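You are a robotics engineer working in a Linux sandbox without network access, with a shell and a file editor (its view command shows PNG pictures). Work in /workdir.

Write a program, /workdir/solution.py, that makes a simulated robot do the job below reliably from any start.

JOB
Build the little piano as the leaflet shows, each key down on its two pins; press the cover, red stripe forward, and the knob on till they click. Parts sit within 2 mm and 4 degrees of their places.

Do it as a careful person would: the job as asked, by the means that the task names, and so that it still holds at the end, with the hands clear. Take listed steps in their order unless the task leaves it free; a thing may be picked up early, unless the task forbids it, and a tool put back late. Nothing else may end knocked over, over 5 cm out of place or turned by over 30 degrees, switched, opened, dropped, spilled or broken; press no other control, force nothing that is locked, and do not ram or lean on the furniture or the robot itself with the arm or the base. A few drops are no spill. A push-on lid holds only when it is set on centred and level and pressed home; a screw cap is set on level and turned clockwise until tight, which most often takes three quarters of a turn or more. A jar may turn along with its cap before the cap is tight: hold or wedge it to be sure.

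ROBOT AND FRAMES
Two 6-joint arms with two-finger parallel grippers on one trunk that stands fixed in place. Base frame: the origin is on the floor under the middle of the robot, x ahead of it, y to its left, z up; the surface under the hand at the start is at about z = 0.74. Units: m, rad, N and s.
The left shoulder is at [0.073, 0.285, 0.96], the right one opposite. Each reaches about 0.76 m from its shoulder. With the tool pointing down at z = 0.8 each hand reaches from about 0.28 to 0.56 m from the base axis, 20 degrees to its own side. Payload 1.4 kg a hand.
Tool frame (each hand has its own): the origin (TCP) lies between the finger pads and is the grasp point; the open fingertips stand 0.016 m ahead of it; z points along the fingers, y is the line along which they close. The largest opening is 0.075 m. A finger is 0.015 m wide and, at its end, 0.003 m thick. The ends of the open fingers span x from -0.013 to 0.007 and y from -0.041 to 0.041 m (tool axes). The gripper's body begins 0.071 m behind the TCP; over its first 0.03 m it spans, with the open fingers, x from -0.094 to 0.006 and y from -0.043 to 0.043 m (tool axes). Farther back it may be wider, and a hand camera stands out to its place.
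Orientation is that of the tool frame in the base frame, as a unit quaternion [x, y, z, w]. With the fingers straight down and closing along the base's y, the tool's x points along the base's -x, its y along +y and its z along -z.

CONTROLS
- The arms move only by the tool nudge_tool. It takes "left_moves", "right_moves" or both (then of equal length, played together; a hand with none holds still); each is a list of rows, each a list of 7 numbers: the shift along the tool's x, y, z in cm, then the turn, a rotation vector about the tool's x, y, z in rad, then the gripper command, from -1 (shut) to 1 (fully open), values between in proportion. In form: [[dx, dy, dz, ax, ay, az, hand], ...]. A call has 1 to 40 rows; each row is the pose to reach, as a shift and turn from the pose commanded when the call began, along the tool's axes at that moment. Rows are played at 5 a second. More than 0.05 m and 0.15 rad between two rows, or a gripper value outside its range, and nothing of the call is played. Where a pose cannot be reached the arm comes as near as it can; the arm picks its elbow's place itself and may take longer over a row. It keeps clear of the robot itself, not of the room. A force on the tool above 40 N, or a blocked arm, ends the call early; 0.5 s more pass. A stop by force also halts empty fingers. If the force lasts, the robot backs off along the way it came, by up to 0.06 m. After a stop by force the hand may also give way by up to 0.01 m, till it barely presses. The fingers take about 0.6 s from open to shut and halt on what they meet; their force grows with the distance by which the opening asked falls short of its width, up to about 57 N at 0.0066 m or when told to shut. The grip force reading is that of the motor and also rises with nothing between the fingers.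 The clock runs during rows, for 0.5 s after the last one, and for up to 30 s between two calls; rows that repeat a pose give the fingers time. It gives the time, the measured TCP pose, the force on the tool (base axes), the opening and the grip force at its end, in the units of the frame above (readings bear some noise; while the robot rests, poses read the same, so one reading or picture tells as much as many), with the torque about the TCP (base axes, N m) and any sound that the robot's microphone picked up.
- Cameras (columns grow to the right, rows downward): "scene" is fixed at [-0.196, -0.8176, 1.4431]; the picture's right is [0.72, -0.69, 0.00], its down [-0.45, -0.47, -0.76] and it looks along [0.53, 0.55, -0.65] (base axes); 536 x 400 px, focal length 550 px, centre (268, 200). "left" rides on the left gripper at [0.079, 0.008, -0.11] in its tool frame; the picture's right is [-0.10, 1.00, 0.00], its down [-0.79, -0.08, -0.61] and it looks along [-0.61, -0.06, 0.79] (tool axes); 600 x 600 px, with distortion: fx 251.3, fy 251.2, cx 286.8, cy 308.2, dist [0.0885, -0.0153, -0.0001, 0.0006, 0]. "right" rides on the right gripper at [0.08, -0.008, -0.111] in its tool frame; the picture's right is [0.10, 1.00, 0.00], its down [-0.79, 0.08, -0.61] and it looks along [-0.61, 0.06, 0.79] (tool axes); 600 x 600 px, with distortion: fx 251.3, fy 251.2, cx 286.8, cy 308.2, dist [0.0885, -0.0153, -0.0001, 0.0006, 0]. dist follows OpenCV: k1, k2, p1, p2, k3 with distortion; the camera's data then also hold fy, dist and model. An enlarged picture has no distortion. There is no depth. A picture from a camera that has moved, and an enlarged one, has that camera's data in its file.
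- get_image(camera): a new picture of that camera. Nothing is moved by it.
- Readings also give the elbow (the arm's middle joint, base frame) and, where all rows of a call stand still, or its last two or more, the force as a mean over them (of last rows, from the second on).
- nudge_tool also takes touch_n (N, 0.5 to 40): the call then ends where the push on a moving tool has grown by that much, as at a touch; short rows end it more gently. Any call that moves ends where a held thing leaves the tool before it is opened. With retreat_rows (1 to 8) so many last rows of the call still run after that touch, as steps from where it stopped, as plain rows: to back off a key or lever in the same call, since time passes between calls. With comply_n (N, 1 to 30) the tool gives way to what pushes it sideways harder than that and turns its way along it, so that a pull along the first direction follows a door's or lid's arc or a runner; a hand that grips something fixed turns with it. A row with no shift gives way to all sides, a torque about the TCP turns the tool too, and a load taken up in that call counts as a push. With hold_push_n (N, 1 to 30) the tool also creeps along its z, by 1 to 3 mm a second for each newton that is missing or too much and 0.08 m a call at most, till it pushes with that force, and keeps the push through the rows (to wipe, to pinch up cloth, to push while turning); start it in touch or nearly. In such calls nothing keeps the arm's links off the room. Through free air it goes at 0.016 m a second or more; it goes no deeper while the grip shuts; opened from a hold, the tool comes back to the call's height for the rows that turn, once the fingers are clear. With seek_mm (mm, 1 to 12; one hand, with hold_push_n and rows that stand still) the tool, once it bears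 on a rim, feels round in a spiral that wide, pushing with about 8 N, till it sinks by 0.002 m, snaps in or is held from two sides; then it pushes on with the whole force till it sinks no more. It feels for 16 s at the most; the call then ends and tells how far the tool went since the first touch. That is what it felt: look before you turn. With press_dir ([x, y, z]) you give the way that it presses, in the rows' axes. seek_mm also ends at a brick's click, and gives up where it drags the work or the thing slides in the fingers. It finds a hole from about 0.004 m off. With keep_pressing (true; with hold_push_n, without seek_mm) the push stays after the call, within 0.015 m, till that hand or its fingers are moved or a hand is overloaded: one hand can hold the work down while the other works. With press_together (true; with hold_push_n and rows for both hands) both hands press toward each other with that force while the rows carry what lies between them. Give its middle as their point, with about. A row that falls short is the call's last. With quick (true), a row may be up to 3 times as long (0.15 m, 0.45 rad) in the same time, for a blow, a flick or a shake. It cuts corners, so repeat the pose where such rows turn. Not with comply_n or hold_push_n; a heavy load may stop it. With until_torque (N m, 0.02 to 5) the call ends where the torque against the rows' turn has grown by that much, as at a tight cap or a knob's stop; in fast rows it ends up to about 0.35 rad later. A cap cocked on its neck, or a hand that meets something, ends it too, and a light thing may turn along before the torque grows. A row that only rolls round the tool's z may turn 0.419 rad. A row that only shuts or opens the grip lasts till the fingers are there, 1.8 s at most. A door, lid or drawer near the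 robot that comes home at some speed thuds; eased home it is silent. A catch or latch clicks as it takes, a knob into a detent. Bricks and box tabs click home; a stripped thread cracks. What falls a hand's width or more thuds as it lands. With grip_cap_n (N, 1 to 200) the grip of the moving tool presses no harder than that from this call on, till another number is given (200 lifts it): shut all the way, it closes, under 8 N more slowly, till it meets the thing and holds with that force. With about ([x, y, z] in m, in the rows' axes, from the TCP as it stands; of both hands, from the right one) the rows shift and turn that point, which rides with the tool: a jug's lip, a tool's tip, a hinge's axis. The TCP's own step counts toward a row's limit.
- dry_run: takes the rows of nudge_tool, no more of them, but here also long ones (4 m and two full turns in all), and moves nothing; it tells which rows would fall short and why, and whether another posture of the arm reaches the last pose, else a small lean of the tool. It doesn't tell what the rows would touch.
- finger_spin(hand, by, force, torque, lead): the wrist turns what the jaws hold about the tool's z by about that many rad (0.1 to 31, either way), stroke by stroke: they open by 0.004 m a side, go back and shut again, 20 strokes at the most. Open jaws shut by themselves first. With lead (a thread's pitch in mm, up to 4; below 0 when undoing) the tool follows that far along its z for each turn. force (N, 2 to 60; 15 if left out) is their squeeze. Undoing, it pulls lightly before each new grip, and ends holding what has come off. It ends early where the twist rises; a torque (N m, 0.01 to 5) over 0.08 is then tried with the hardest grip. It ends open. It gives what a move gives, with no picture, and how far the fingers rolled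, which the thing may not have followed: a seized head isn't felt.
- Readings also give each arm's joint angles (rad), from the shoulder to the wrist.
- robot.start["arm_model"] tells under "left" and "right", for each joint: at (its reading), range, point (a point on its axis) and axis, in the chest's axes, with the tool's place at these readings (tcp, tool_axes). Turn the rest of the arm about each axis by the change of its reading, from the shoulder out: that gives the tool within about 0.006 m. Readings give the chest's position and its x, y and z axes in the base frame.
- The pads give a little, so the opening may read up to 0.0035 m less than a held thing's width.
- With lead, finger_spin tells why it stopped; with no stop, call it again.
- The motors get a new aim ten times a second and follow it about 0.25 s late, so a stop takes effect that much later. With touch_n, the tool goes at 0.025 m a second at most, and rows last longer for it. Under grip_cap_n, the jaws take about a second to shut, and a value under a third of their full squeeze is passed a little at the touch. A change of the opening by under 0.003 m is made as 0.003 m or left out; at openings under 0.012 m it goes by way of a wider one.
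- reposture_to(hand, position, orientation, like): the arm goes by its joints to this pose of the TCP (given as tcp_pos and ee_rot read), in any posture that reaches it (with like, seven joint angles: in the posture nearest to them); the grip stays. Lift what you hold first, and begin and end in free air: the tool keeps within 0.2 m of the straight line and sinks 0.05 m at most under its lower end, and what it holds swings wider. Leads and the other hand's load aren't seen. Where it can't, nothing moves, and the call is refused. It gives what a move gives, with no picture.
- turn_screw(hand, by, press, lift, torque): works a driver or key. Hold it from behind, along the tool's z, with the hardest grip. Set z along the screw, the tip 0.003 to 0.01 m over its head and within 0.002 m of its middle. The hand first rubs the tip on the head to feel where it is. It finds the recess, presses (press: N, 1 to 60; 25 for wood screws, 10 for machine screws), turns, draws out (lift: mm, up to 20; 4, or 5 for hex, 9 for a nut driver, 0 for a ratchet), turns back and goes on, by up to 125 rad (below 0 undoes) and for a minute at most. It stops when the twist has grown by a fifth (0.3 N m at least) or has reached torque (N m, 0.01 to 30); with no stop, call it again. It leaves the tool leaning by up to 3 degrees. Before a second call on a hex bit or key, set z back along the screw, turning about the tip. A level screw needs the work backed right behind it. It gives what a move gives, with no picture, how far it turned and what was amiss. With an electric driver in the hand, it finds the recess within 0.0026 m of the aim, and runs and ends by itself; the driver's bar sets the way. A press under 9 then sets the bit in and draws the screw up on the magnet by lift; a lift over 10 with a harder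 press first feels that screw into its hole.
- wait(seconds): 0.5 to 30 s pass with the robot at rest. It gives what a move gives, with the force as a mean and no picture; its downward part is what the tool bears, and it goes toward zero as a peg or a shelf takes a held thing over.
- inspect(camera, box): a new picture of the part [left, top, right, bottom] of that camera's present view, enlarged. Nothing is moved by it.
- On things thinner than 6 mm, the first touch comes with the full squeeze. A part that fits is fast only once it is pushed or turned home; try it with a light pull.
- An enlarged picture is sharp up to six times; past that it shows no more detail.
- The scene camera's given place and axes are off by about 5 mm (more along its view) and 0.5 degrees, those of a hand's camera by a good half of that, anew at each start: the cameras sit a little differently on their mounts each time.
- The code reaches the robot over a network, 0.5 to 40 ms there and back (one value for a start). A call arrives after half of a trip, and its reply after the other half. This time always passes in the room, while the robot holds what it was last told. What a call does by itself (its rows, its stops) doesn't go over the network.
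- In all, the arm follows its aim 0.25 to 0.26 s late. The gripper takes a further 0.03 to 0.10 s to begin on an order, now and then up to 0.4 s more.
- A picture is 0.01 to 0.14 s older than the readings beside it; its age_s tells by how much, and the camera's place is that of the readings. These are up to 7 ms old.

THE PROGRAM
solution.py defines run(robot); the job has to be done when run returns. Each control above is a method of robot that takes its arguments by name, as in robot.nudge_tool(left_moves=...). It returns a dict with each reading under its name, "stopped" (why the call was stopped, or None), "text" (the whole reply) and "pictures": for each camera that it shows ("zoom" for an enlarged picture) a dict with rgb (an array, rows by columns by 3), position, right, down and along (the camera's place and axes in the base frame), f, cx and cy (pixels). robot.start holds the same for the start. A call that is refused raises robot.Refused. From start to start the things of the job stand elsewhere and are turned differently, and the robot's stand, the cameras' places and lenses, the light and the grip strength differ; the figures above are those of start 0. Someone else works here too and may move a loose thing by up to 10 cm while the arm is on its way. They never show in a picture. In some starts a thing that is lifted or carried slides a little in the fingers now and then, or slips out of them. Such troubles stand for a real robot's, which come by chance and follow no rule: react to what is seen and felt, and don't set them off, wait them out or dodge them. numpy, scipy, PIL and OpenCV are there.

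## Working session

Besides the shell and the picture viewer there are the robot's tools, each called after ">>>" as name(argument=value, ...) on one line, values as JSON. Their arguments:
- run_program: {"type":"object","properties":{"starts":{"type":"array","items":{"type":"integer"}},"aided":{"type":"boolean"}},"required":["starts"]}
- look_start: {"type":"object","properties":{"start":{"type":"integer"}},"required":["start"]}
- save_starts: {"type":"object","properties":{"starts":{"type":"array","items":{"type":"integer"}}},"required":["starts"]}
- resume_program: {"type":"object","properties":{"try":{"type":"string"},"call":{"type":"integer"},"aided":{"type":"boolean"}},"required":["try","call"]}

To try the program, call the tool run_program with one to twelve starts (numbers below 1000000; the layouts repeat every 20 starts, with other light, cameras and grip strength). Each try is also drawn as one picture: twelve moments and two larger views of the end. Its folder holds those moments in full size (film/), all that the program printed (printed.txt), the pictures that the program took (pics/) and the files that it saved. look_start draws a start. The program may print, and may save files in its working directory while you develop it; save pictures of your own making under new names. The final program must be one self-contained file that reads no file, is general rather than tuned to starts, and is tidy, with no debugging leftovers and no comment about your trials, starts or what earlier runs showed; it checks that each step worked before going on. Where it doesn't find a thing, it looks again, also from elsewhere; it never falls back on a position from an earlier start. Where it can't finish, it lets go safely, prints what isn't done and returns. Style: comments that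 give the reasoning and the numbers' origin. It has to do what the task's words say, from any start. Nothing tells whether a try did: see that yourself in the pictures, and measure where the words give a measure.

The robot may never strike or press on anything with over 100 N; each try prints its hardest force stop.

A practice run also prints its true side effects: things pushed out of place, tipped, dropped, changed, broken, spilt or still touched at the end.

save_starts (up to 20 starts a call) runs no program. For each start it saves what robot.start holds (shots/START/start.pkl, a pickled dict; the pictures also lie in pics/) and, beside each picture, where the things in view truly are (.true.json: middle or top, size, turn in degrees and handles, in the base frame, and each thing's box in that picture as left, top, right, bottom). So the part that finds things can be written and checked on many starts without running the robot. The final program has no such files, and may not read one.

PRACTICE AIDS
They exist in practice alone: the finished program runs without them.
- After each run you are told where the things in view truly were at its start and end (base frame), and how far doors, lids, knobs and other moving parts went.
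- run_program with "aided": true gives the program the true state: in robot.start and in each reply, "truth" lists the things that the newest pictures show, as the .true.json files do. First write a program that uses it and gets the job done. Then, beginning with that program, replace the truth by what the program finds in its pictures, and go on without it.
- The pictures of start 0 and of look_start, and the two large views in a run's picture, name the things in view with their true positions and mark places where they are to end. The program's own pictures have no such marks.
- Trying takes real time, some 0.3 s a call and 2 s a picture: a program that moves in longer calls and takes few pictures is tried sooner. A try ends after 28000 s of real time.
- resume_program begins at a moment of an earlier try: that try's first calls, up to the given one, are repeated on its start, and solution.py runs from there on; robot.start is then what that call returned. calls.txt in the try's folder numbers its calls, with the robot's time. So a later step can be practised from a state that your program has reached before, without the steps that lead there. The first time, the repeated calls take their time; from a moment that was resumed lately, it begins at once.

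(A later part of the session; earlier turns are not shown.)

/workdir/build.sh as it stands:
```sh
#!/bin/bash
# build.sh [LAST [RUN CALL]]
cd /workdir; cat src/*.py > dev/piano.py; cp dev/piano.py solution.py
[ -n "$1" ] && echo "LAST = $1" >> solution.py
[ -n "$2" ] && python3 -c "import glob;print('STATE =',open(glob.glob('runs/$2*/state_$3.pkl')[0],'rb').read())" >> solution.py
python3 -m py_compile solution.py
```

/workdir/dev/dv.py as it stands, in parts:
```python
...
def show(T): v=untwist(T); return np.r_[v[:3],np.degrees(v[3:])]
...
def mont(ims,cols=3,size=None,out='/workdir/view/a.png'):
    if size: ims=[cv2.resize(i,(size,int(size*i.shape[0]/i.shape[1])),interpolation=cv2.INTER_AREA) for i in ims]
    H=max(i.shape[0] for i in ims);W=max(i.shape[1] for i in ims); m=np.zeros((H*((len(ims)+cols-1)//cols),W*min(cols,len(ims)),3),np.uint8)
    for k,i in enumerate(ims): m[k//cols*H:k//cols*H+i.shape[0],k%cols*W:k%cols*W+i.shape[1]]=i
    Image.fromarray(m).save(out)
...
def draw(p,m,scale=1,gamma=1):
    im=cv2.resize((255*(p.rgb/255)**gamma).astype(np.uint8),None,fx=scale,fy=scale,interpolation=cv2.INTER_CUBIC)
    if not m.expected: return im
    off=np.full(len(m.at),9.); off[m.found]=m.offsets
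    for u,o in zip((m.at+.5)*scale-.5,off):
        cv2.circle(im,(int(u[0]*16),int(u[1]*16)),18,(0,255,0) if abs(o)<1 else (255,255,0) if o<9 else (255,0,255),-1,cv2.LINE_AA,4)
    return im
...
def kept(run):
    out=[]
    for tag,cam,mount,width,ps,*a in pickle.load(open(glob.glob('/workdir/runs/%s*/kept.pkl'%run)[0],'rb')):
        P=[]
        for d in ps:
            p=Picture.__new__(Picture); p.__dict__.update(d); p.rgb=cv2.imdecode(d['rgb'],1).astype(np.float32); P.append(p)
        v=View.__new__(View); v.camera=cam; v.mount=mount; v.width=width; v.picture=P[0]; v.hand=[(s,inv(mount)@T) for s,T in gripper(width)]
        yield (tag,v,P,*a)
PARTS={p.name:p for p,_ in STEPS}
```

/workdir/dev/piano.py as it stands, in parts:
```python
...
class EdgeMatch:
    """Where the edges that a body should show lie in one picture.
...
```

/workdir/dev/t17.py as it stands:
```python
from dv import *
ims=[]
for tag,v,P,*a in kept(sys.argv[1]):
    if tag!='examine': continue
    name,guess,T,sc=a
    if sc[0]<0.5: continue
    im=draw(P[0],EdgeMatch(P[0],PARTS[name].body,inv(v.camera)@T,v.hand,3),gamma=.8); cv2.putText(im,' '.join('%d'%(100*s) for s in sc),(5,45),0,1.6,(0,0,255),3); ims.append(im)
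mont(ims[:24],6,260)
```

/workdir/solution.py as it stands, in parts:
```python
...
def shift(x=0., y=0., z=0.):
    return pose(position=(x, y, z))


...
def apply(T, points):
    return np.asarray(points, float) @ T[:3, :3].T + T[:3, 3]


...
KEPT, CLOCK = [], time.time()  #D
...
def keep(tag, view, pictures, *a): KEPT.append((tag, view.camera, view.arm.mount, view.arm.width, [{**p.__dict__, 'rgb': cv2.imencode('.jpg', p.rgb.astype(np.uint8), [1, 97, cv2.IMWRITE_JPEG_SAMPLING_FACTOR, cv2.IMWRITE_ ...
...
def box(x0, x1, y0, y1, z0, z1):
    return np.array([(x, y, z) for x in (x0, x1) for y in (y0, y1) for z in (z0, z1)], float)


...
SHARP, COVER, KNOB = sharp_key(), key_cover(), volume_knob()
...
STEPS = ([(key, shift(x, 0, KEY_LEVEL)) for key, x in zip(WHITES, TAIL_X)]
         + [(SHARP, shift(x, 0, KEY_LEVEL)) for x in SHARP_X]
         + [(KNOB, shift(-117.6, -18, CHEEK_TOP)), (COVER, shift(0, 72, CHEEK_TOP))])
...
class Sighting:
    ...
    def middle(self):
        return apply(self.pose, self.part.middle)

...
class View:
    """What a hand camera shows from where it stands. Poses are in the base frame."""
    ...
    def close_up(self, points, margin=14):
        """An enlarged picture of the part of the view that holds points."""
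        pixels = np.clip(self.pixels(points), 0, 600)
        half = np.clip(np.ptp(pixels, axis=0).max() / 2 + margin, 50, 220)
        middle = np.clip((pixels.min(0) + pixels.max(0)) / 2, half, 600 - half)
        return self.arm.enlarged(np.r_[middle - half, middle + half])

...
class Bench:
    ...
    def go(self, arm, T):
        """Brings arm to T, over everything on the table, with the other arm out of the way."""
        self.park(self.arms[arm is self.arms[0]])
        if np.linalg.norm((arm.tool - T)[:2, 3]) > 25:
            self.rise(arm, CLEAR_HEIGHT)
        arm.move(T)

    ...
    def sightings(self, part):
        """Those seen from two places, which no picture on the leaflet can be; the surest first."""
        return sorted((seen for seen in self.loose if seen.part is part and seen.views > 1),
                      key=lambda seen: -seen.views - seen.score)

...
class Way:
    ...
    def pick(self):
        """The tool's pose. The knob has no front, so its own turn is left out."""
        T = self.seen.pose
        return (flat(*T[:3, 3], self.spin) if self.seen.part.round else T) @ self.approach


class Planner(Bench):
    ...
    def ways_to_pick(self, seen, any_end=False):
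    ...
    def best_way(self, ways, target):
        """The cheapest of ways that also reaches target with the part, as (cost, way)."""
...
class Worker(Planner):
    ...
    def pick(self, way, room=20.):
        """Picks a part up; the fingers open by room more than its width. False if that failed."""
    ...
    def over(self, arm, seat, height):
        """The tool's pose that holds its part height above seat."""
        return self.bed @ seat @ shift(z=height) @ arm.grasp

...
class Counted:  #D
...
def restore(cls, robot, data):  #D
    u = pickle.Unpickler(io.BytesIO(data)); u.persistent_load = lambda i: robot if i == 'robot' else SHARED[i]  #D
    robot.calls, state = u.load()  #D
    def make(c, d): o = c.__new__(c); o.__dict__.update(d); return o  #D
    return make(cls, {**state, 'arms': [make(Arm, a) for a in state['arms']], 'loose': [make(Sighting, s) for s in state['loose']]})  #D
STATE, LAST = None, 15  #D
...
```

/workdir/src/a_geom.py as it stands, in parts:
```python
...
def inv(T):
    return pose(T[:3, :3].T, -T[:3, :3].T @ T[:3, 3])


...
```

```bash
cd /workdir; cat runs/020*/log.txt | cut -c1-170
```

```text
   7 bed view left 0.87
  11 bed view left 0.83
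  14 bed view left 0.91
  17 bed view left 0.74
  19 bed view left 0.81
  22 bed view left 0.76
  22 fingers left [85.3 87.6] [-3.7 -1.  -0.2  0.2  0.1  0.1]
  27 bed view right 0.95
  30 bed view right 0.82
  33 bed view right 0.84
  36 bed view right 0.92
  38 bed view right 0.77
  40 bed view right 0.73
  41 fingers right [84.3 91.2] [ 0.6 -3.2  1.3  0.2  0.   0.2]
  42 calibrated [1.2 1.7 0.9 2.3 0.7 1.  1.2 1.1 1.2 0.6 1.6 1.2] -0.40 [ -7.9   5.2 -14.2 -33.2  35.3  49.6] [  8.5   0.7  -0.2 -45.4 -25.   43.5]
  53 survey [364.9 296.5] {} A94/100 D92/100 G92/100 F92/100 E87/100 C91/100 knob81/100
  66 survey [464.9 296.5] {} D93/100 A94/100 G91/100 C91/100 F91/100 knob78/100
  77 survey [ 364.9 -293.5] {} B92/100 top C91/100 sharp77/18 sharp61/7 sharp86/41 sharp59/21 sharp89/38
  88 survey [ 464.9 -293.5] {} top C92/100 cover89/100 sharp80/7 sharp66/33 sharp72/14 sharp73/2 sharp74/17
  90 survey [276.4 292.1] {'distance': 280.0} G93/100 C93/100 E90/100
  93 survey [ 278.4 -284.2] {'distance': 280.0} top C88/100 B89/100
  95 survey [ 541.2 -301. ] {'distance': 280.0} cover91/100
  95 CHECKPOINT 100 stock
  96 bed at [430.2   1.9 743.6   0.    0.  -16.8] 18.09 goal [341.6  -9.5 743.6   0.    0.  -90. ] 4.22
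  96 stroke left 44.80 [-117.4   16.8   35.8  122.  -122.    10.7] 27 27
  98    bed [88.5 94.3] [ 0.1 -2.7 -2.  -0.4  0.4 -0.3]
  99    land [-0.5  0.7 -1.7] [-1.9 -4.4  1.3 -1.4  3.  -0.1]
 102    lag [-19.3  -5.4  35.1  45.  -20.5  67.4] [7.3, -2.8, 1.7]
 103    lag [-11.6   6.6  15.1  59.5 -29.5  51.6] [8.1, -2.3, 0.4]
 103    lag [ -5.6   8.1  10.6  54.8 -30.5   9.3] [9.0, -1.9, 2.4]
 109 bed at [367.  -15.7 743.2  -0.3   0.3 -89. ] 4.54 goal [341.6 -15.7 743.2   0.    0.  -90. ] 4.08
 109 CHECKPOINT 119 C
 109 pick C left back0 pitch0 slant0 cost0.0
 112    again 0.93 1.00 [ 1.   0.2 -0.2 -0.4 -0.1  0. ]
 113    land [-2.9  0.3 -2.2] [-1.9 -6.8 -2.5  0.8  0.5 -1.3]
 113    land [-0.6 -0.8  0.3] [-0.5 -5.2 -3.9 -0.2  0.3  4. ]
 114    again 0.93 1.00 [ 0.8  0.2 -0.8  0.3 -0.5  0. ]
 115    at pick [-0.8 -1.5 -0.3]
 115    width 11.80 [   0.     3.5   25.2  127.3 -127.3    0. ]
 119    bed [76.8 92.8] [-2.5 -2.5 -0.5  0.1  0.2 -0.2]
 119    held [91.2 92. ] [ 0.2 -0.2  0.1 -0.1 -0.5  0.3]
 120   holes [ 0.6  1.4 58.8  3.7  1.5 58. ]
 120    land [ 1.3 -1.   0.3  1.2 -0.1  0.3] [-0.3 -7.7  1.4 -2.5  0.1  0.1]
 122    bed [84.4 93. ] [-0.2  1.3 -0.7  0.1  0.2  0.1]
 122    held [96. 92.] [ 0.  -0.   0.1 -0.1 -0.2 -0.1]
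 122   holes [ 1.4  0.2 30.9  0.   0.1 31.2]
 123    land [ 0.6 -0.1  0.9  0.7 -0.3  0.1] [-0.1 -4.7 -1.9  1.5 -1.   1. ]
 124    land [ 0.7  0.6  0.4  0.7 -0.1  0.4] [-1.7 -4.2 -1.6  1.4 -0.   2.6]
 125    land [-0.  -1.  -0.3 -0.  -0.9 -0.3] [ 0.4 -6.7  2.1 -1.  -2.   4.3]
 126    land [-0.2 -0.5  0.4 -0.2 -0.4 -0.1] [ 2.7 -5.8  1.5 -0.5 -5.3  6.2]
 127    bed [86.8 93.6] [ 0.2  0.3 -0.3  0.   0.   0.1]
 127    held [98.2 92. ] [ 0.   0.1 -0.1  0.1 -0.  -0.1]
 127   holes [ 0.5 -0.3 25.   0.  -0.3 24.3]
 128    glide 12.90 [-0.9  1.2 13.7 -0.6  1.2 13. ] [1.0, -1.0, 1.8]
 129    bed [81.9 93.3] [-1.2  1.3  0.7 -0.1 -0.3  0.3]
 129    held [98. 90.] [ 0.   0.1 -0.2  0.1 -0.  -0. ]
 129   holes [ 0.8  0.4 13.5  0.4  0.3 12.4]
 130    glide 11.26 [ 0.2 -0.  11.7  0.8  0.  11.9] [-0.5, 0.3, 0.9]
 131    bed [83.1 92.8] [ 0.2  0.  -0.2 -0.2  0.   0.1]
 131    held [98. 90.] [ 0.  0. -0.  0. -0. -0.]
 131   holes [ 0.1 -0.  12.   0.5  0.  11.8]
 133    bed [85.5 93.2] [-0.1 -0.6  0.9 -0.   0.1 -0. ]
 133   seated [97.9 91.3] [ 0.1 -0.1  0.   0.5 -0.  -0.5]
 133 CHECKPOINT 154 D
 133 pick D left back0 pitch0 slant0 cost0.0
 135    again 0.93 1.00 [ 1.3  0.1  1.2 -0.3 -0.9  0.3]
 136    land [0.2 0.7 1.2] [ 1.  -2.7 -2.   2.6 -2.8  3.2]
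 137    again 0.89 1.00 [ 0.  -1.6 -0.6  0.3  0.2 -0.3]
 137    at pick [ 0.5 -0.8  2.7]
 138    at pick [ 0.3 -0.3  0.9]
 138    width 12.20 [   0.     4.8   21.9  127.2 -127.2    0.3]
 143    bed [87.5 93.4] [ 1.6 -1.4  0.1  0.3 -0.1 -0.4]
 143    held [79.5 91.3] [-0.   0.3  0.5  0.6  0.4  0. ]
 143   holes [-5.2  0.5 45.7 -2.3  0.6 47.8]
 144    land [ 0.1 -0.  -0.7  0.1 -0.1 -0.4] [ 0.1 -3.7 -0.5  1.7  0.5  3.6]
 145    bed [92.  89.5] [-0.3  0.3 -1.   0.   0.2  0.1]
 145    held [90.4 91.3] [ 0.1 -0.  -0.4 -0.2 -0.2 -0. ]
 145   holes [ 0.5 -0.1 29.6  0.3 -0.1 30.4]
 146    land [ 0.2 -0.3  0.   0.2 -0.2 -0.1] [ 0.7 -4.1  0.4  1.5 -0.4  3.5]
 147    bed [92.2 93.9] [ 0.  -0.  -0.  -0.1  0.1  0. ]
 147    held [90.7 91.3] [-0.  -0.2 -0.1 -0.4  0.  -0. ]
 147   holes [ 0.3  0.1 23.7  0.   0.1 24.3]
 148    glide 12.90 [ 0.4 -0.2 13.5 -0.1 -0.2 13.8] [0.1, -0.1, 0.8]
 149    bed [92.3 92.4] [ 0.  -0.1 -0.2  0.  -0.  -0.1]
 149    held [93.7 90.3] [ 0.1  0.  -0.   0.  -0.5 -0. ]
 149   holes [ 0.5 -0.2 13.8  0.1 -0.2 14. ]
 150    glide 0.00 [0.1 0.8 1.1 0.5 0.8 1.1] [-0.3, 0.1, 0.4]
 151    bed [94.5 94. ] [-0.   0.4  0.1  0.1 -0.1 -0. ]
 151    held [96.7 86.7] [-0.1 -0.1  0.1 -0.1  0.2 -0. ]
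 151   holes [0.1 0.4 1.  0.5 0.4 1.5]
 153    bed [87.9 92.6] [-0.2 -0.6  1.2 -0.1  0.1  0. ]
 153   seated [97.9 91.3] [-0.1  0.3  0.1  0.4  0.3  0.7]
 153 CHECKPOINT 186 E
 153 pick E left back0 pitch0 slant0 cost0.0
 156    again 0.93 1.00 [ 1.4  0.9 -0.4 -0.7 -0.8  0.3]
 157    land [-2.8 -0.6 -1.2] [-0.2 -7.8  0.1 -1.7  0.5  2.2]
 157    land [-1.3 -1.2 -0.5] [  3.1 -10.9   2.3  -6.6  -0.7   4.4]
 158    again 0.93 1.00 [ 0.6 -0.4 -0.8  0.1 -0.4 -0.4]
 159    at pick [-1.4 -0.4 -0.1]
 159    width 11.80 [   0.     4.6   20.9 -127.2  127.2    0.2]
 164    bed [88.6 87.7] [-0.4 -0.6 -0.5 -0.1 -0.  -0. ]
 164    held [88.5 91.4] [ 0.2 -0.2  0.6 -0.1 -0.3  0.2]
 164   holes [ 0.1 -0.4 60.3  2.3 -0.5 59.5]
 165    land [ 3.7  0.1  3.6  3.7 -0.4  2.4] [-0.5 -5.9  1.8 -2.5  0.6  2.9]
 166    bed [90.6 89.5] [ 0.5  0.6 -0.4  0.1 -0.1  0. ]
 166    held [94.4 91.4] [ 0.   0.1  0.4  0.3 -0.2 -0. ]
 166   holes [-0.5  3.2 34.8 -0.   3.2 33.2]
 167    land [ 0.7 -1.1  0.8  0.7 -0.8 -0.3] [ 2.  -5.4  2.5 -1.1 -4.2  3.8]
 168    land [ 0.5 -0.5  1.4  0.5 -0.6  1. ] [ 2.  -3.6  2.6 -0.7 -4.   4.4]
 169    land [-0.2  0.4 -0.5 -0.2  0.2 -0.6] [ 1.8 -2.6 -0.5  2.  -4.   4.8]
 170    bed [92.1 84.3] [ 0.3  0.1 -0.1  0.   0.1 -0. ]
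 170    held [97.7 91.4] [-0.   0.1  0.2  0.3 -0.  -0.1]
 170   holes [-0.7 -0.2 24.2 -0.7 -0.2 23.6]
 171    glide 12.90 [ 0.1  0.5 13.   0.   0.5 12.7] [0.4, 0.7, 0.5]
 172    bed [93.6 86.6] [ 0.2 -0.   0.1  0.1  0.1  0. ]
 172    held [97.4 88.1] [-0.   0.3  0.2  0.6 -0.   0. ]
 173   holes [-0.2  0.9 13.8 -0.1  0.9 12.2]
 174    glide 0.00 [ 0.7 -0.2  2.5  0.7 -0.2  2. ] [-0.6, 2.3, 4.0]
 175    bed [93.4 87.2] [ 0.5 -0.5  0.3 -0.1 -0.1  0. ]
 175    held [97.8 89.1] [ 0.  -0.  -0.1 -0.1 -0.  -0. ]
 175   holes [0.3 0.3 2.3 0.2 0.3 1.6]
 177    bed [86.7 85.8] [-0.5 -0.8  1.3 -0.2 -0.2 -0. ]
 177   seated [98.  91.4] [ 0.2 -0.2  0.3  0.2 -0.2  0.8]
 177 CHECKPOINT 220 F
 177 pick F left back0 pitch0 slant0 cost0.0
 179    again 0.93 1.00 [ 2.3  1.1 -0.5 -0.2 -1.5  0.3]
 180    land [-1.2  0.1 -0.8] [-0.5 -3.8 -1.6  2.1 -0.1  2. ]
 181    again 0.92 1.00 [ 0.1 -1.6 -0.9  0.1 -0.3 -0.4]
 181    at pick [-1.8 -0.6 -0.4]
 182    width 11.50 [   0.     4.5   25.2 -127.2  127.2    0.1]
 187    bed [92.5 88.4] [-0.7  0.2 -1.   0.2  0.3 -0. ]
 187    held [84.3 92.4] [ 0.1 -0.4  0.7 -0.3 -0.1  0.1]
 187   holes [-2.5  0.8 60.1 -0.3  0.9 59.7]
 188    land [ 0.9 -1.5  1.3  0.9 -1.7  0.9] [ 0.2 -3.3  0.5  2.7  0.2  3.7]
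 189    bed [93.5 84.4] [ 0.8  0.9 -0.2  0.2 -0.   0. ]
 189    held [94.2 92.4] [-0.2 -0.1  0.2 -0.1  0.4 -0. ]
 189   holes [ 0.7  0.  31.5  0.7  0.  31.7]
 190    land [-0.3  0.8  0.  -0.3  0.7  0.2] [ 0.  -3.5  0.9  0.7 -0.7  3.9]
 191    land [-0.  -0.4  0.5 -0.1 -0.2  0.4] [ 0.8 -3.7  2.5 -0.8 -1.5  3.8]
 193    bed [92.7 74.6] [-0.2  0.2 -0.1 -0.   0.1  0.1]
 193    held [97.5 92.5] [-0.   0.   0.  -0.   0.1 -0.1]
 193   holes [ 0.7 -0.3 24.7  0.2 -0.3 24.6]
 194    glide 12.90 [ 0.4 -0.4 12.9 -0.1 -0.4 13. ] [-0.3, -0.4, 0.2]
 195    bed [92.5 82.7] [ 0.  -0.3 -0.3 -0.2 -0.   0. ]
 195    held [97.4 92.5] [-0.   0.  -0.   0.   0.2 -0. ]
 195   holes [ 0.5 -0.2 13.4 -0.2 -0.2 13. ]
 196    glide 8.47 [-1.   1.5  8.5 -0.6  1.5  7.9] [0.8, -0.8, 1.4]
 197    bed [88.6 81.6] [-1.   1.7  0.3 -0.   0.   0.3]
 197    held [97.6 90.9] [ 0.   0.2 -0.3  0.2  0.2  0. ]
 197   holes [0.4 0.1 8.1 0.1 0.1 7.1]
 199    bed [89.2 86.7] [-0.4 -0.5  1.2 -0.  -0.4 -0.2]
 199   seated [96.9 91.5] [0.4 0.1 0.2 0.7 0.1 0.3]
 199 CHECKPOINT 252 end
```

View /workdir/runs/020_start8/film.png

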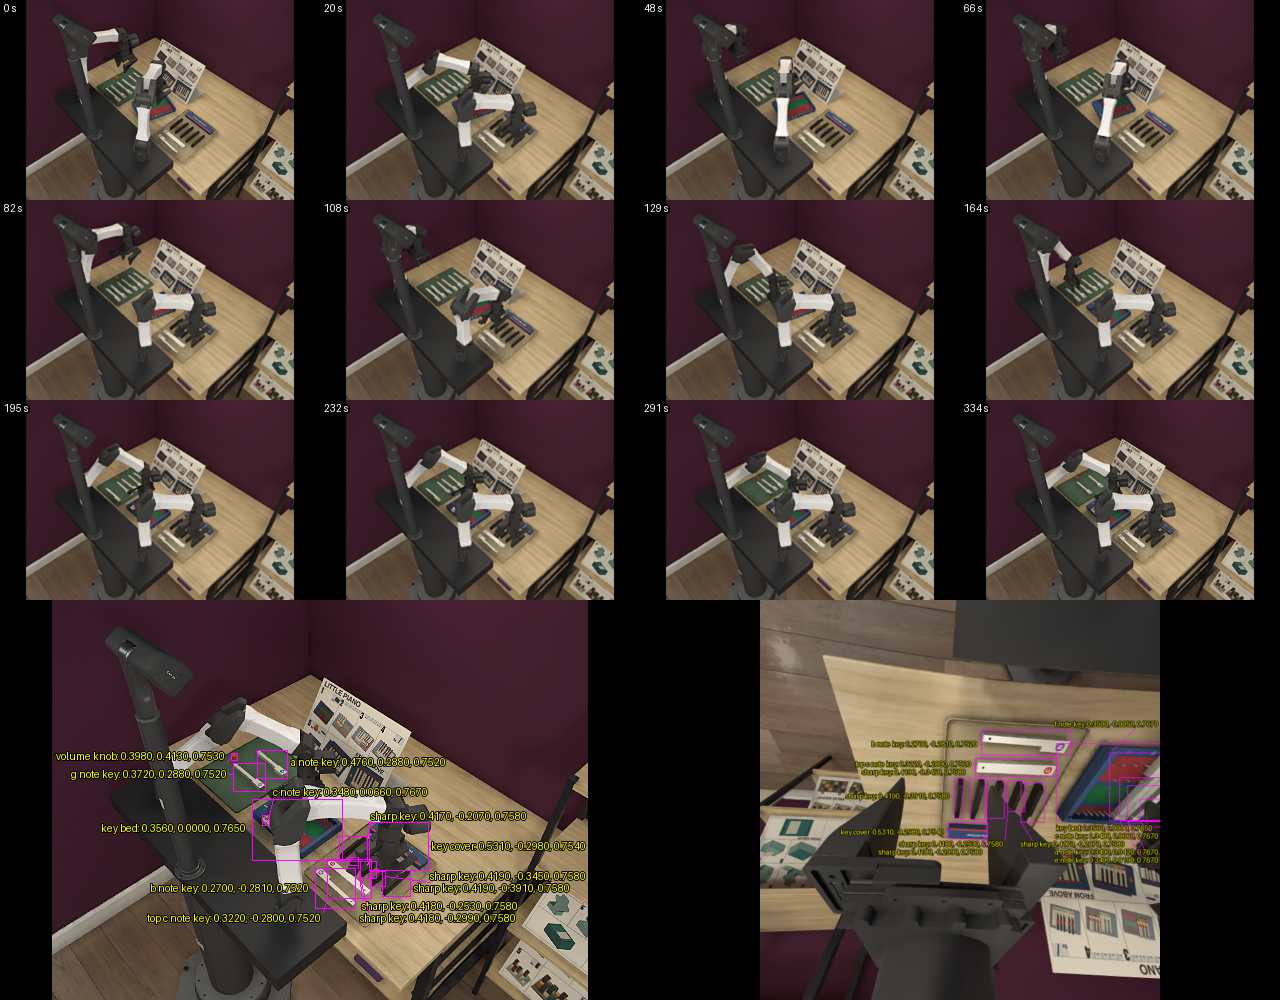

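```bash
cd /workdir; tail -2 runs/020*/calls.txt; ./build.sh 13 020 252
```

```text
251 334.4 s nudge_tool
252 334.4 s get_image
```

>>> resume_program(try="020_start8", call=252)

```text
start 8: the program ran to its end; ended at 817 s after 309 calls; force stops 0; side effects: kbd key is still touched; picture: runs/021_start8/film.png
truly, at the start (base frame, m): key bed middle [0.405, 0.003, 0.765], turned -17.0 degrees; c note key middle [0.32, 0.288, 0.752], turned -1.0 degrees; sharp key middle [0.417, -0.207, 0.758], turned -87.0 degrees; d note key middle [0.528, 0.288, 0.752], turned 1.0 degrees; sharp key middle [0.418, -0.253, 0.758], turned -90.0 degrees; e note key middle [0.268, 0.288, 0.752], turned 1.0 degrees; f note key middle [0.424, 0.288, 0.752], turned 2.0 degrees; sharp key middle [0.418, -0.299, 0.758], turned -89.0 degrees; g note key middle [0.372, 0.288, 0.752], turned 0.0 degrees; sharp key middle [0.419, -0.345, 0.758], turned -91.0 degrees; a note key middle [0.476, 0.288, 0.752], turned -1.0 degrees; sharp key middle [0.419, -0.391, 0.758], turned -88.0 degrees; b note key middle [0.27, -0.281, 0.752], turned 180.0 degrees; top c note key middle [0.322, -0.28, 0.752], turned -178.0 degrees; key cover middle [0.531, -0.298, 0.754], turned -89.0 degrees; volume knob middle [0.398, 0.413, 0.753], turned -90.0 degrees
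truly, at the end (base frame, m): key bed middle [0.356, 0.0, 0.765], turned -89.0 degrees; c note key middle [0.348, 0.066, 0.767], turned -89.0 degrees; sharp key middle [0.417, -0.207, 0.758], turned -87.0 degrees; d note key middle [0.349, 0.042, 0.767], turned -89.0 degrees; sharp key middle [0.418, -0.253, 0.758], turned -90.0 degrees; e note key middle [0.349, 0.019, 0.767], turned -89.0 degrees; f note key middle [0.35, -0.004, 0.767], turned -89.0 degrees; sharp key middle [0.381, -0.008, 0.789], turned -89.0 degrees; g note key middle [0.351, -0.028, 0.767], turned -89.0 degrees; sharp key middle [0.378, 0.023, 0.783], turned 65.0 degrees; a note key middle [0.351, -0.051, 0.767], turned -89.0 degrees; sharp key middle [0.376, 0.068, 0.784], turned -94.0 degrees; b note key middle [0.351, -0.075, 0.767], turned -89.0 degrees; top c note key middle [0.352, -0.099, 0.767], turned -89.0 degrees; key cover middle [0.531, -0.298, 0.754], turned -89.0 degrees; volume knob middle [0.398, 0.413, 0.753], turned -90.0 degrees
regrasp
```

```bash
cd /workdir; cat runs/021*/log.txt | grep -v "land\|   bed \[[6-9]" | cut -c1-150 | sed -n '1,200p' | awk '/pick sharp/{f=1} f||/seated|pick /' 
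```

```text
  85 pick G left back0 pitch0 slant0 cost0.0
  89    at pick [-0.7 -0.2 -0.1]
 107   seated [97.9 89.5] [-0.2 -0.  -0.1 -0.  -0.  -0.3]
 107 pick A left back0 pitch0 slant0 cost0.0
 112    at pick [-3.2  0.4 -2. ]
 112    at pick [ 0.3  0.9 -0.1]
 132   seated [97.9 87.9] [-0.   0.1 -0.3  0.   0.1 -0.5]
 132 pick B right back0 pitch0 slant0 cost0.0
 138    at pick [-2.4  1.3 -1.3]
 139    at pick [-2.5  0.7 -1.3]
 139    at pick [-1.5 -0.3 -0.7]
 160   seated [98.4 85.7] [ 0.2 -0.1 -0.5  0.4 -0.1 -0. ]
 160 pick top C right back0 pitch0 slant0 cost0.0
 165    at pick [0.4 0.7 0.5]
 183   seated [95.7 89.2] [ 0.6  0.3 -0.4 -0.2  0.4 -2.4]
 183 pick sharp right back0 pitch10 slant0 cost0.3
 185    again 0.87 0.22 [-1.9  2.5 -2.6  1.   0.5  0.4]
 187    again 0.88 0.20 [ 1.  -0.4 -0.6  0.1  0.1 -0.2]
 187    at pick [-0.2  0.6 -0.1]
 188    width 11.50 [   0.    11.1   25.6 -122.1  122.1   10.6]
 193    held [63.2 81.8] [ 0.   0.6  0.6 -0.1 -1.1 -0.2]
 193   holes [-3.3 -1.2 59.  -2.  -1.2 59.3]
 196    held [82.6 75.2] [ 0.4 -2.7  3.2 -1.2 -0.1  0.1]
 196   holes [ 0.9 -1.8 34.2  0.8 -1.8 35.5]
 203    held [74.4 73.1] [ 0.3 -2.   2.2 -0.8 -0.1  0.1]
 203   holes [-0.2 -1.6 26.4  0.2 -1.6 27.9]
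 206    held [72.  73.1] [ 0.2 -0.7  0.8 -0.3 -0.2  0. ]
 206   holes [-0.2 -1.1 24.7  0.1 -1.1 25.1]
 213    held [72.6 73.2] [ 0.1 -0.4  0.5 -0.2 -0.1  0. ]
 213   holes [-0.3 -0.6 24.5 -0.  -0.6 24.5]
 215    glide 14.55 [-0.3 -0.7 24.1 -0.  -0.7 24.1] [-0.7, -0.6, 6.4]
 216    held [72.6 73.2] [ 0.  -0.1  0.1 -0.  -0.1  0. ]
 216   holes [-0.3 -0.5 24.5 -0.  -0.5 24.5]
 218    glide 14.55 [-0.4 -0.2 24.5 -0.1 -0.2 24.3] [-1.1, -0.1, 7.5]
 219    held [67.9 73.1] [ 0.1 -0.1  0.1  0.  -0.1 -0.1]
 219   holes [-0.3 -0.4 24.6 -0.2 -0.4 24.4]
 222   seated [32.7 46. ] [ 1.5 -1.7  1.7  2.2 -1.4 -6. ]
 222 CHECKPOINT 434 sharp
 222 pick sharp right back0 pitch0 slant0 cost0.0
 225    again 0.69 0.27 [-4.3  3.4 -1.2 -0.5  3.3 -0.7]
 227    again 0.74 0.22 [ 0.7  0.3 -3.4  2.6  0.5 -0.2]
 227    at pick [ 0.1  0.7 -0.5]
 228    width 11.50 [   0.    14.1   25.5  127.2 -127.2    0.2]
 233    held [41.6 67.8] [-0.1 -1.8  4.4 -2.4  0.4  0.2]
 234    held [73.3 63.7] [ -1.3   1.3  -0.6 -11.8   0.    0.2]
 234   holes [-9.3 -0.7 49.3 -7.2  1.  66.3]
 237    held [78.3 25.4] [ 0.4  1.1 -0.7  1.7 -0.9  0.2]
 239    held [60.3 57.8] [-0.  -2.6 -0.2 17.6 -0.1 -0. ]
 239   holes [ 0.5 -6.7 49.   1.  -2.5 21.9]
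 246    held [73.6 35.1] [ 0.3  1.9 -1.  -0.9 -0.2 -0.9]
 247    held [66.1 68.9] [  1.3   3.    9.7 -10.8   0.6  -0.2]
 247   holes [ 0.3  3.7 21.7  0.   5.1 37.7]
 254    held [68.4 34.7] [-0.  -1.1  0.6  1.   0.1  0.1]
 255    held [71.  78.7] [ 0.4 -4.6  2.8  1.4 -0.7  0.1]
 255   holes [ 0.1 -4.  28.8 -0.  -3.9 26.7]
 262    held [71.6 44.7] [ 0.1 -0.1  0.2  0.1 -0.3 -0. ]
 263    held [72.6 86.5] [ 0.4 -3.5  1.8 -2.2 -0.9  0. ]
 263   holes [ 0.9 -3.8 22.2  0.6 -3.7 26.4]
 266    held [69.2 55.3] [ 0.3 -0.3  0.9 -0.8 -0.6  0. ]
 266   holes [ 0.3 -0.3 25.6  0.1 -0.3 26.9]
 273    held [69.  55.2] [ 0.2 -0.3  0.3 -0.2 -0.3 -0. ]
 273   holes [-0.3  0.1 25.2 -0.5  0.1 26.2]
 274    glide 21.34 [-1.8 -1.5 25.  -1.7 -1.5 25.8] [0.8, -0.1, 6.9]
 276    held [61.3 37.4] [-0.   0.3 -0.  -0.4 -0.   0.2]
 277    held [63.6 72.2] [ 0.1 -3.4  1.1  1.9 -0.2  0. ]
 277   holes [-0.3 -3.5 28.3 -0.4 -3.5 26.4]
 279    glide 21.34 [ 0.3 -1.4 28.   0.3 -1.4 27.7] [-4.4, -2.4, 3.6]
 280    held [62.6 65.7] [-0.  -0.5  0.   0.4  0.  -0. ]
 280   holes [-1.1 -3.5 28.6 -0.8 -3.5 27.3]
 283   seated [66.4 59.8] [ 0.6 -1.1  6.8  0.1 -0.9 -0.3]
 283 CHECKPOINT 489 sharp
 283 pick sharp right back0 pitch0 slant0 cost0.0
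 286    again 0.81 0.47 [-5.   3.4 -0.4 -0.1  1.5  0.3]
 288    again 0.54 0.11 [ 0.5  1.6 -5.3  3.6  0.4 -0.6]
 288 pick sharp right back0 pitch0 slant0 cost0.0
 290    again 0.67 0.26 [-3.3  1.1  0.4 -0.9  0.5  0.4]
 292    again 0.74 0.29 [ 1.1  3.2 -2.3 -0.8 -0.5 -0.2]
 292    at pick [-1.2 -1.2 -1.7]
 293    at pick [-0.  -0.4 -0.9]
 294    width 11.50 [   0.    14.    25.1 -127.2  127.2    0.1]
 298    held [54.7 59.6] [ 0.  -1.8  0.7  1.5 -0.  -0. ]
 300    held [54.3 80.6] [-0.4  1.8 -5.2  4.9  0.6  0. ]
 300   holes [-4.4 -1.7 60.8 -2.8 -1.3 52.2]
 303    held [52.7 77. ] [-0.1 -0.3  0.5 -0.2  0.4 -0. ]
 304    held [72.1 65.8] [ -0.2  -3.6   4.2 -18.1   0.2   0.9]
 304   holes [-1.1 -4.3 14.6 -0.2 -0.  42. ]
 311    held [62.1 38.5] [ 0.1 -0.6 -0.2  0.8  0.3  0.2]
 312    held [60.9 60.2] [-0.  -2.5 -0.8  2.3  0.3  0.1]
 312   holes [ 0.6 -3.9 25.6  1.2 -3.8 22.4]
 316    held [55.2 35.7] [ 0.5 -1.1  0.7  0.1 -0.5  0.4]
 317    held [56.6 55.3] [ 0.5 -4.   1.1  1.4 -0.3  0.3]
 317   holes [-0.3 -3.8 26.3  0.6 -3.7 23.8]
 320    held [46.1 29.1] [-0.1  0.  -0.7  0.6  0.1 -0.1]
 321    held [47.9 64. ] [-0.3 -3.1  2.7 13.3 -0.3  0.4]
 321   holes [-0.7 -4.6 42.2 -0.6 -2.2 21.4]
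 331    held [51.7 51.4] [ 0.6  0.2 -0.6  0.7  0.1 -0.2]
 332    held [54.9 61.8] [  0.9   5.4   6.5 -22.   -0.    0.1]
 332   holes [-0.6 -1.3  7.9 -0.4  5.6 42.5]
 344    held [64.9 61.6] [-0.2 -2.5  0.5 -0.3 -0.7 -1.2]
 344   holes [ 2.8 -4.  20.6  1.1 -4.  21. ]
 354    held [69.2 35.6] [-0.2 -2.3 -0.1 -0.8  0.1 -0.1]
 356    held [69.2 67.6] [ 0.  -1.   1.8  4.8  0.2 -0.6]
 356   holes [ 2.6 -0.2 29.1  1.6  0.1 21.4]
 365    held [71.  64.7] [ 0.6 -0.6 -0.1  0.3 -1.1  0.2]
 365   holes [ 0.9  0.5 25.2  1.1  0.5 23.8]
 367    glide 17.12 [ 0.5  0.5 23.5  0.6  0.5 23.3] [-1.7, -0.5, 9.0]
 368    held [66.7 62.7] [ 0.1  0.7 -0.6  1.4 -0.4 -0.1]
 368   holes [ 0.9  1.4 25.   0.8  1.4 22.4]
 370    glide 17.12 [-0.   2.1 25.3 -0.2  2.1 23.3] [-5.4, -2.8, 7.6]
 372    held [73.  63.3] [-0.   0.2 -0.3  0.2 -0.  -0. ]
 372   holes [ 0.5  2.3 25.   0.3  2.3 22.8]
 376   seated [62.1 51.3] [ 2.   0.8  4.6  0.9  0.9 -0.4]
 376 CHECKPOINT 561 sharp
```

```bash
cd /workdir/dev; cat > t21.py <<'E'
from dv import *
run,name,idx=sys.argv[1],sys.argv[2],list(map(int,sys.argv[3:]))
K=[k for k in kept(run) if k[0]=='held' and k[3]==name]; print(len(K)); ims=[]
for i in idx:
    tag,v,P,name,guess,T,sc=K[i]
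    for p in P:
        m=EdgeMatch(p,PARTS[name].body,inv(v.camera)@T,v.hand,3)
        if p.scale==1: ims.append(draw(p,m,gamma=.6))
        else: ims+= [(255*(p.rgb/255)**.6).astype(np.uint8), draw(p,m,gamma=.6)]
mont(ims,3,520)
E
python3 t21.py 021 sharp 0 4 8
```

```text
40
```

View /workdir/view/a.png

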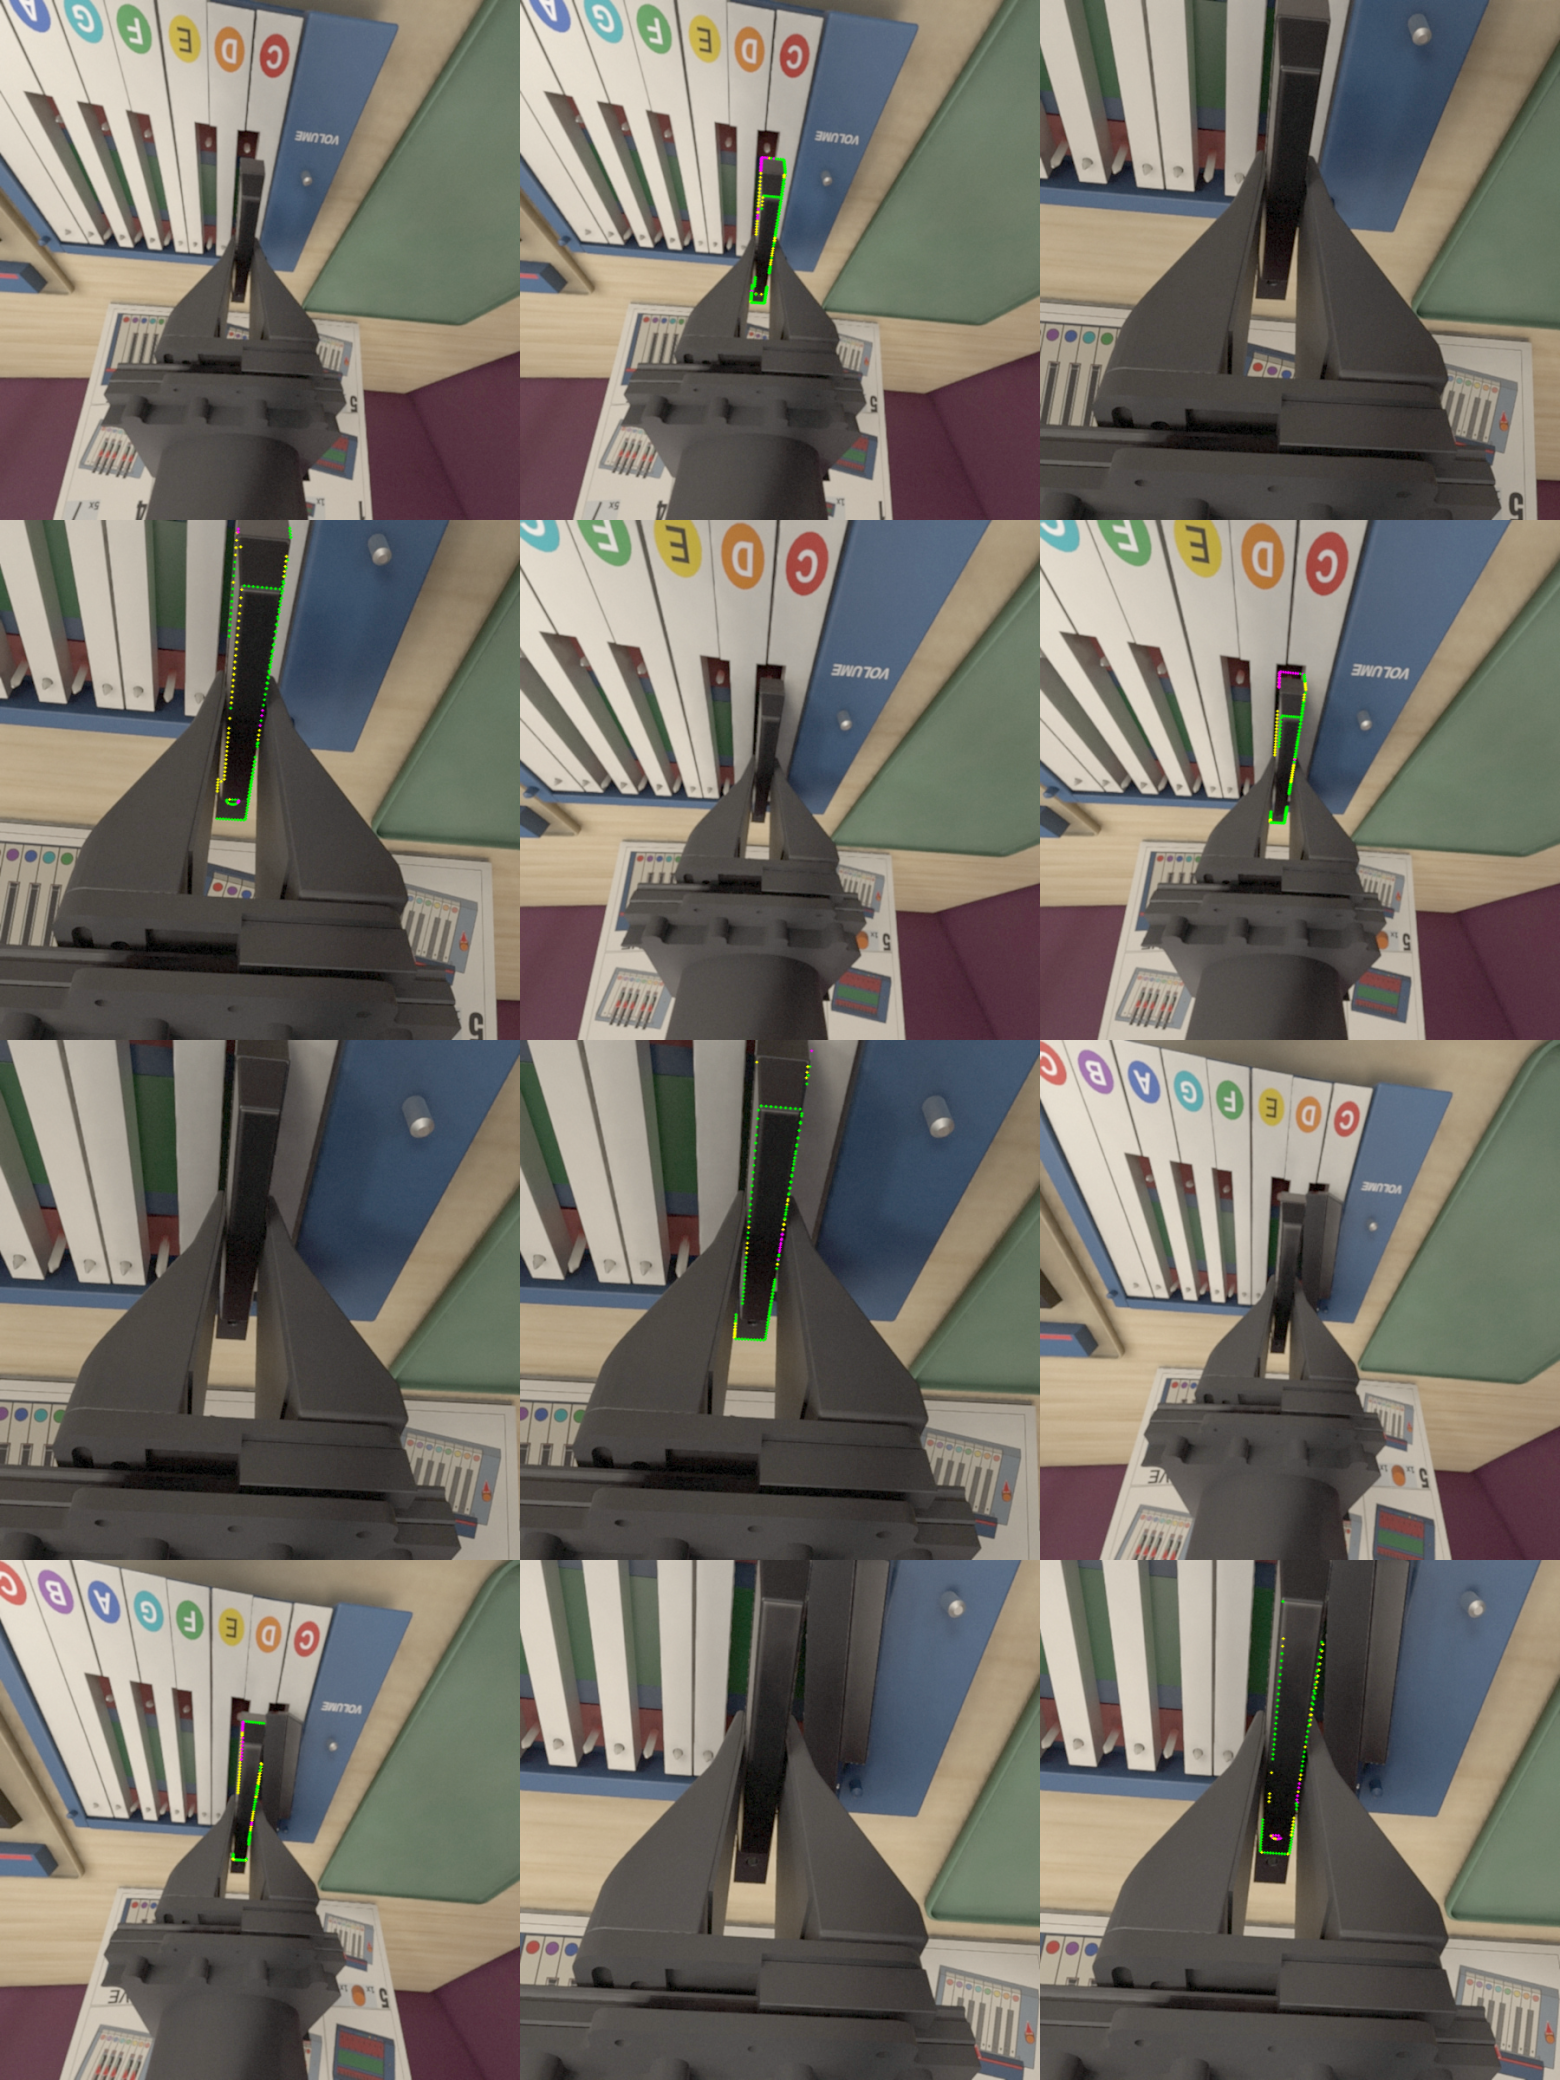

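```bash
cd /workdir; grep CHECK runs/021*/log.txt; head -3 runs/021*/calls.txt; cat > dev/x1.py <<'E'

def run(robot):
    robot = Counted(robot); w = restore(Worker, robot, STATE)
    try:
        seat = STEPS[8][1]
        seen = max(w.sightings(SHARP), key=lambda s: s.middle[1]); seen = sorted(w.sightings(SHARP), key=lambda s: -s.middle[1])[1]
        T = seen.pose
        c, way = w.best_way(w.ways_to_pick(seen), w.bed @ seat); arm = way.arm
        w.pick(way)
        for P in (shift(z=35) @ way.pick, shift(-30, 0, 0) @ w.over(arm, seat, 45), shift(0, -30, 0) @ w.over(arm, seat, 45)):
            w.go(arm, P); v = View(arm); G = arm.tool @ inv(arm.grasp)
            ps = [v.picture, v.close_up(apply(G, SHARP.shape.corners)), v.close_up(apply(G, box(-6, 6, -39, -20, 0, 27))), v.close_up(apply(G, box(-6, 6, 30, 77, 0, 27)))]
            keep('held', v, ps, 'sharp', G, G, 1)
    finally:
        pickle.dump(KEPT, open('kept.pkl', 'wb'))
E
N=$(grep -m1 "CHECKPOINT.*sharp" runs/021*/log.txt | awk '{print $3}'); echo $N; ./build.sh 13 021 $N; cat dev/x1.py >> solution.py
```

```text
  85 CHECKPOINT 252 G
 107 CHECKPOINT 287 A
 132 CHECKPOINT 322 B
 160 CHECKPOINT 359 top C
 183 CHECKPOINT 391 sharp
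 222 CHECKPOINT 434 sharp
 283 CHECKPOINT 489 sharp
 376 CHECKPOINT 561 sharp
1 2.1 s nudge_tool
2 3.9 s nudge_tool
3 3.9 s get_image
391
```

>>> resume_program(try="021_start8", call=391)

```text
start 8: the program crashed; ended at 538 s after 0 calls; force stops 0; side effects: none; picture: runs/022_start8/film.png
truly, at the start (base frame, m): key bed middle [0.405, 0.003, 0.765], turned -17.0 degrees; c note key middle [0.32, 0.288, 0.752], turned -1.0 degrees; sharp key middle [0.417, -0.207, 0.758], turned -87.0 degrees; d note key middle [0.528, 0.288, 0.752], turned 1.0 degrees; sharp key middle [0.418, -0.253, 0.758], turned -90.0 degrees; e note key middle [0.268, 0.288, 0.752], turned 1.0 degrees; f note key middle [0.424, 0.288, 0.752], turned 2.0 degrees; sharp key middle [0.418, -0.299, 0.758], turned -89.0 degrees; g note key middle [0.372, 0.288, 0.752], turned 0.0 degrees; sharp key middle [0.419, -0.345, 0.758], turned -91.0 degrees; a note key middle [0.476, 0.288, 0.752], turned -1.0 degrees; sharp key middle [0.419, -0.391, 0.758], turned -88.0 degrees; b note key middle [0.27, -0.281, 0.752], turned 180.0 degrees; top c note key middle [0.322, -0.28, 0.752], turned -178.0 degrees; key cover middle [0.531, -0.298, 0.754], turned -89.0 degrees; volume knob middle [0.398, 0.413, 0.753], turned -90.0 degrees
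truly, at the end (base frame, m): key bed middle [0.356, 0.0, 0.765], turned -89.0 degrees; c note key middle [0.348, 0.066, 0.767], turned -89.0 degrees; sharp key middle [0.417, -0.207, 0.758], turned -87.0 degrees; d note key middle [0.349, 0.042, 0.767], turned -89.0 degrees; sharp key middle [0.418, -0.253, 0.758], turned -90.0 degrees; e note key middle [0.349, 0.019, 0.767], turned -89.0 degrees; f note key middle [0.35, -0.005, 0.767], turned -89.0 degrees; sharp key middle [0.418, -0.299, 0.758], turned -89.0 degrees; g note key middle [0.35, -0.028, 0.767], turned -89.0 degrees; sharp key middle [0.419, -0.345, 0.758], turned -91.0 degrees; a note key middle [0.351, -0.051, 0.767], turned -89.0 degrees; sharp key middle [0.419, -0.391, 0.758], turned -88.0 degrees; b note key middle [0.351, -0.075, 0.767], turned -89.0 degrees; top c note key middle [0.352, -0.099, 0.767], turned -89.0 degrees; key cover middle [0.531, -0.298, 0.754], turned -89.0 degrees; volume knob middle [0.398, 0.413, 0.753], turned -90.0 degrees
Traceback (most recent call last):
  File "solution.py", line 1501, in run
    c, way = w.best_way(w.ways_to_pick(seen), w.bed @ seat); arm = way.arm
                                                                   ^^^^^^^
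AttributeError: 'NoneType' object has no attribute 'arm'
```

```bash
cd /workdir/dev; cat > t22.py <<'E'
from dv import *
ims=[]
for tag,v,P,*a in kept(sys.argv[1]):
    if tag=='held':
        for p in P[1:]: ims.append((255*(p.rgb/255)**.55).astype(np.uint8))
mont(ims[:6],3,520)
E
python3 t22.py 022; cat ../runs/022*/log.txt
```

```text
Traceback (most recent call last):
  File "/workdir/dev/t22.py", line 6, in <module>
    mont(ims[:6],3,520)
    ~~~~^^^^^^^^^^^^^^^
  File "/workdir/dev/dv.py", line 18, in mont
    H=max(i.shape[0] for i in ims);W=max(i.shape[1] for i in ims); m=np.zeros((H*((len(ims)+cols-1)//cols),W*min(cols,len(ims)),3),np.uint8)
ValueError: max() iterable argument is empty
cat: '../runs/022*/log.txt': No such file or directory
```

```bash
cd /workdir/dev; cat >> dv.py <<'E'
def state(run,call):
    return restore(Worker,Counted(None),open(glob.glob('/workdir/runs/%s*/state_%d.pkl'%(run,call))[0],'rb').read())
E
python3 -c "
from dv import *
w=state('021',391)
for s in w.loose: print(s.part.name,s.middle,show(s.pose)[3:],s.score,s.lead,s.views)
"; python3 t17.py 020
```

```text
sharp [ 429.86 -254.29  748.76] [ 2.23  0.05 89.67] 0.8028158573250623 0.007538898547879258 2
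sharp [ 428.21 -393.71  756.39] [ -1.52   0.43 -88.54] 0.745833949459733 0.5556760560186325 2
sharp [ 429.01 -348.51  752.69] [ -3.39  -3.45 -90.17] 0.7377726811150288 0.16140170081684613 2
sharp [ 426.27 -209.83  754.04] [ -2.49  -0.09 -87.08] 0.7225181935493474 0.35811303231280195 2
sharp [ 426.67 -301.71  756.41] [ -0.76   0.9  -89.32] 0.6678804264035487 0.7564871269270139 2
knob [410.47 421.59 741.73] [ 0.92 -0.46 -0.  ] 0.789530393235775 1.0 2
cover [ 541.85 -300.18  749.88] [ -1.43   0.16 -89.49] 0.9154106523796857 1.0 2
```

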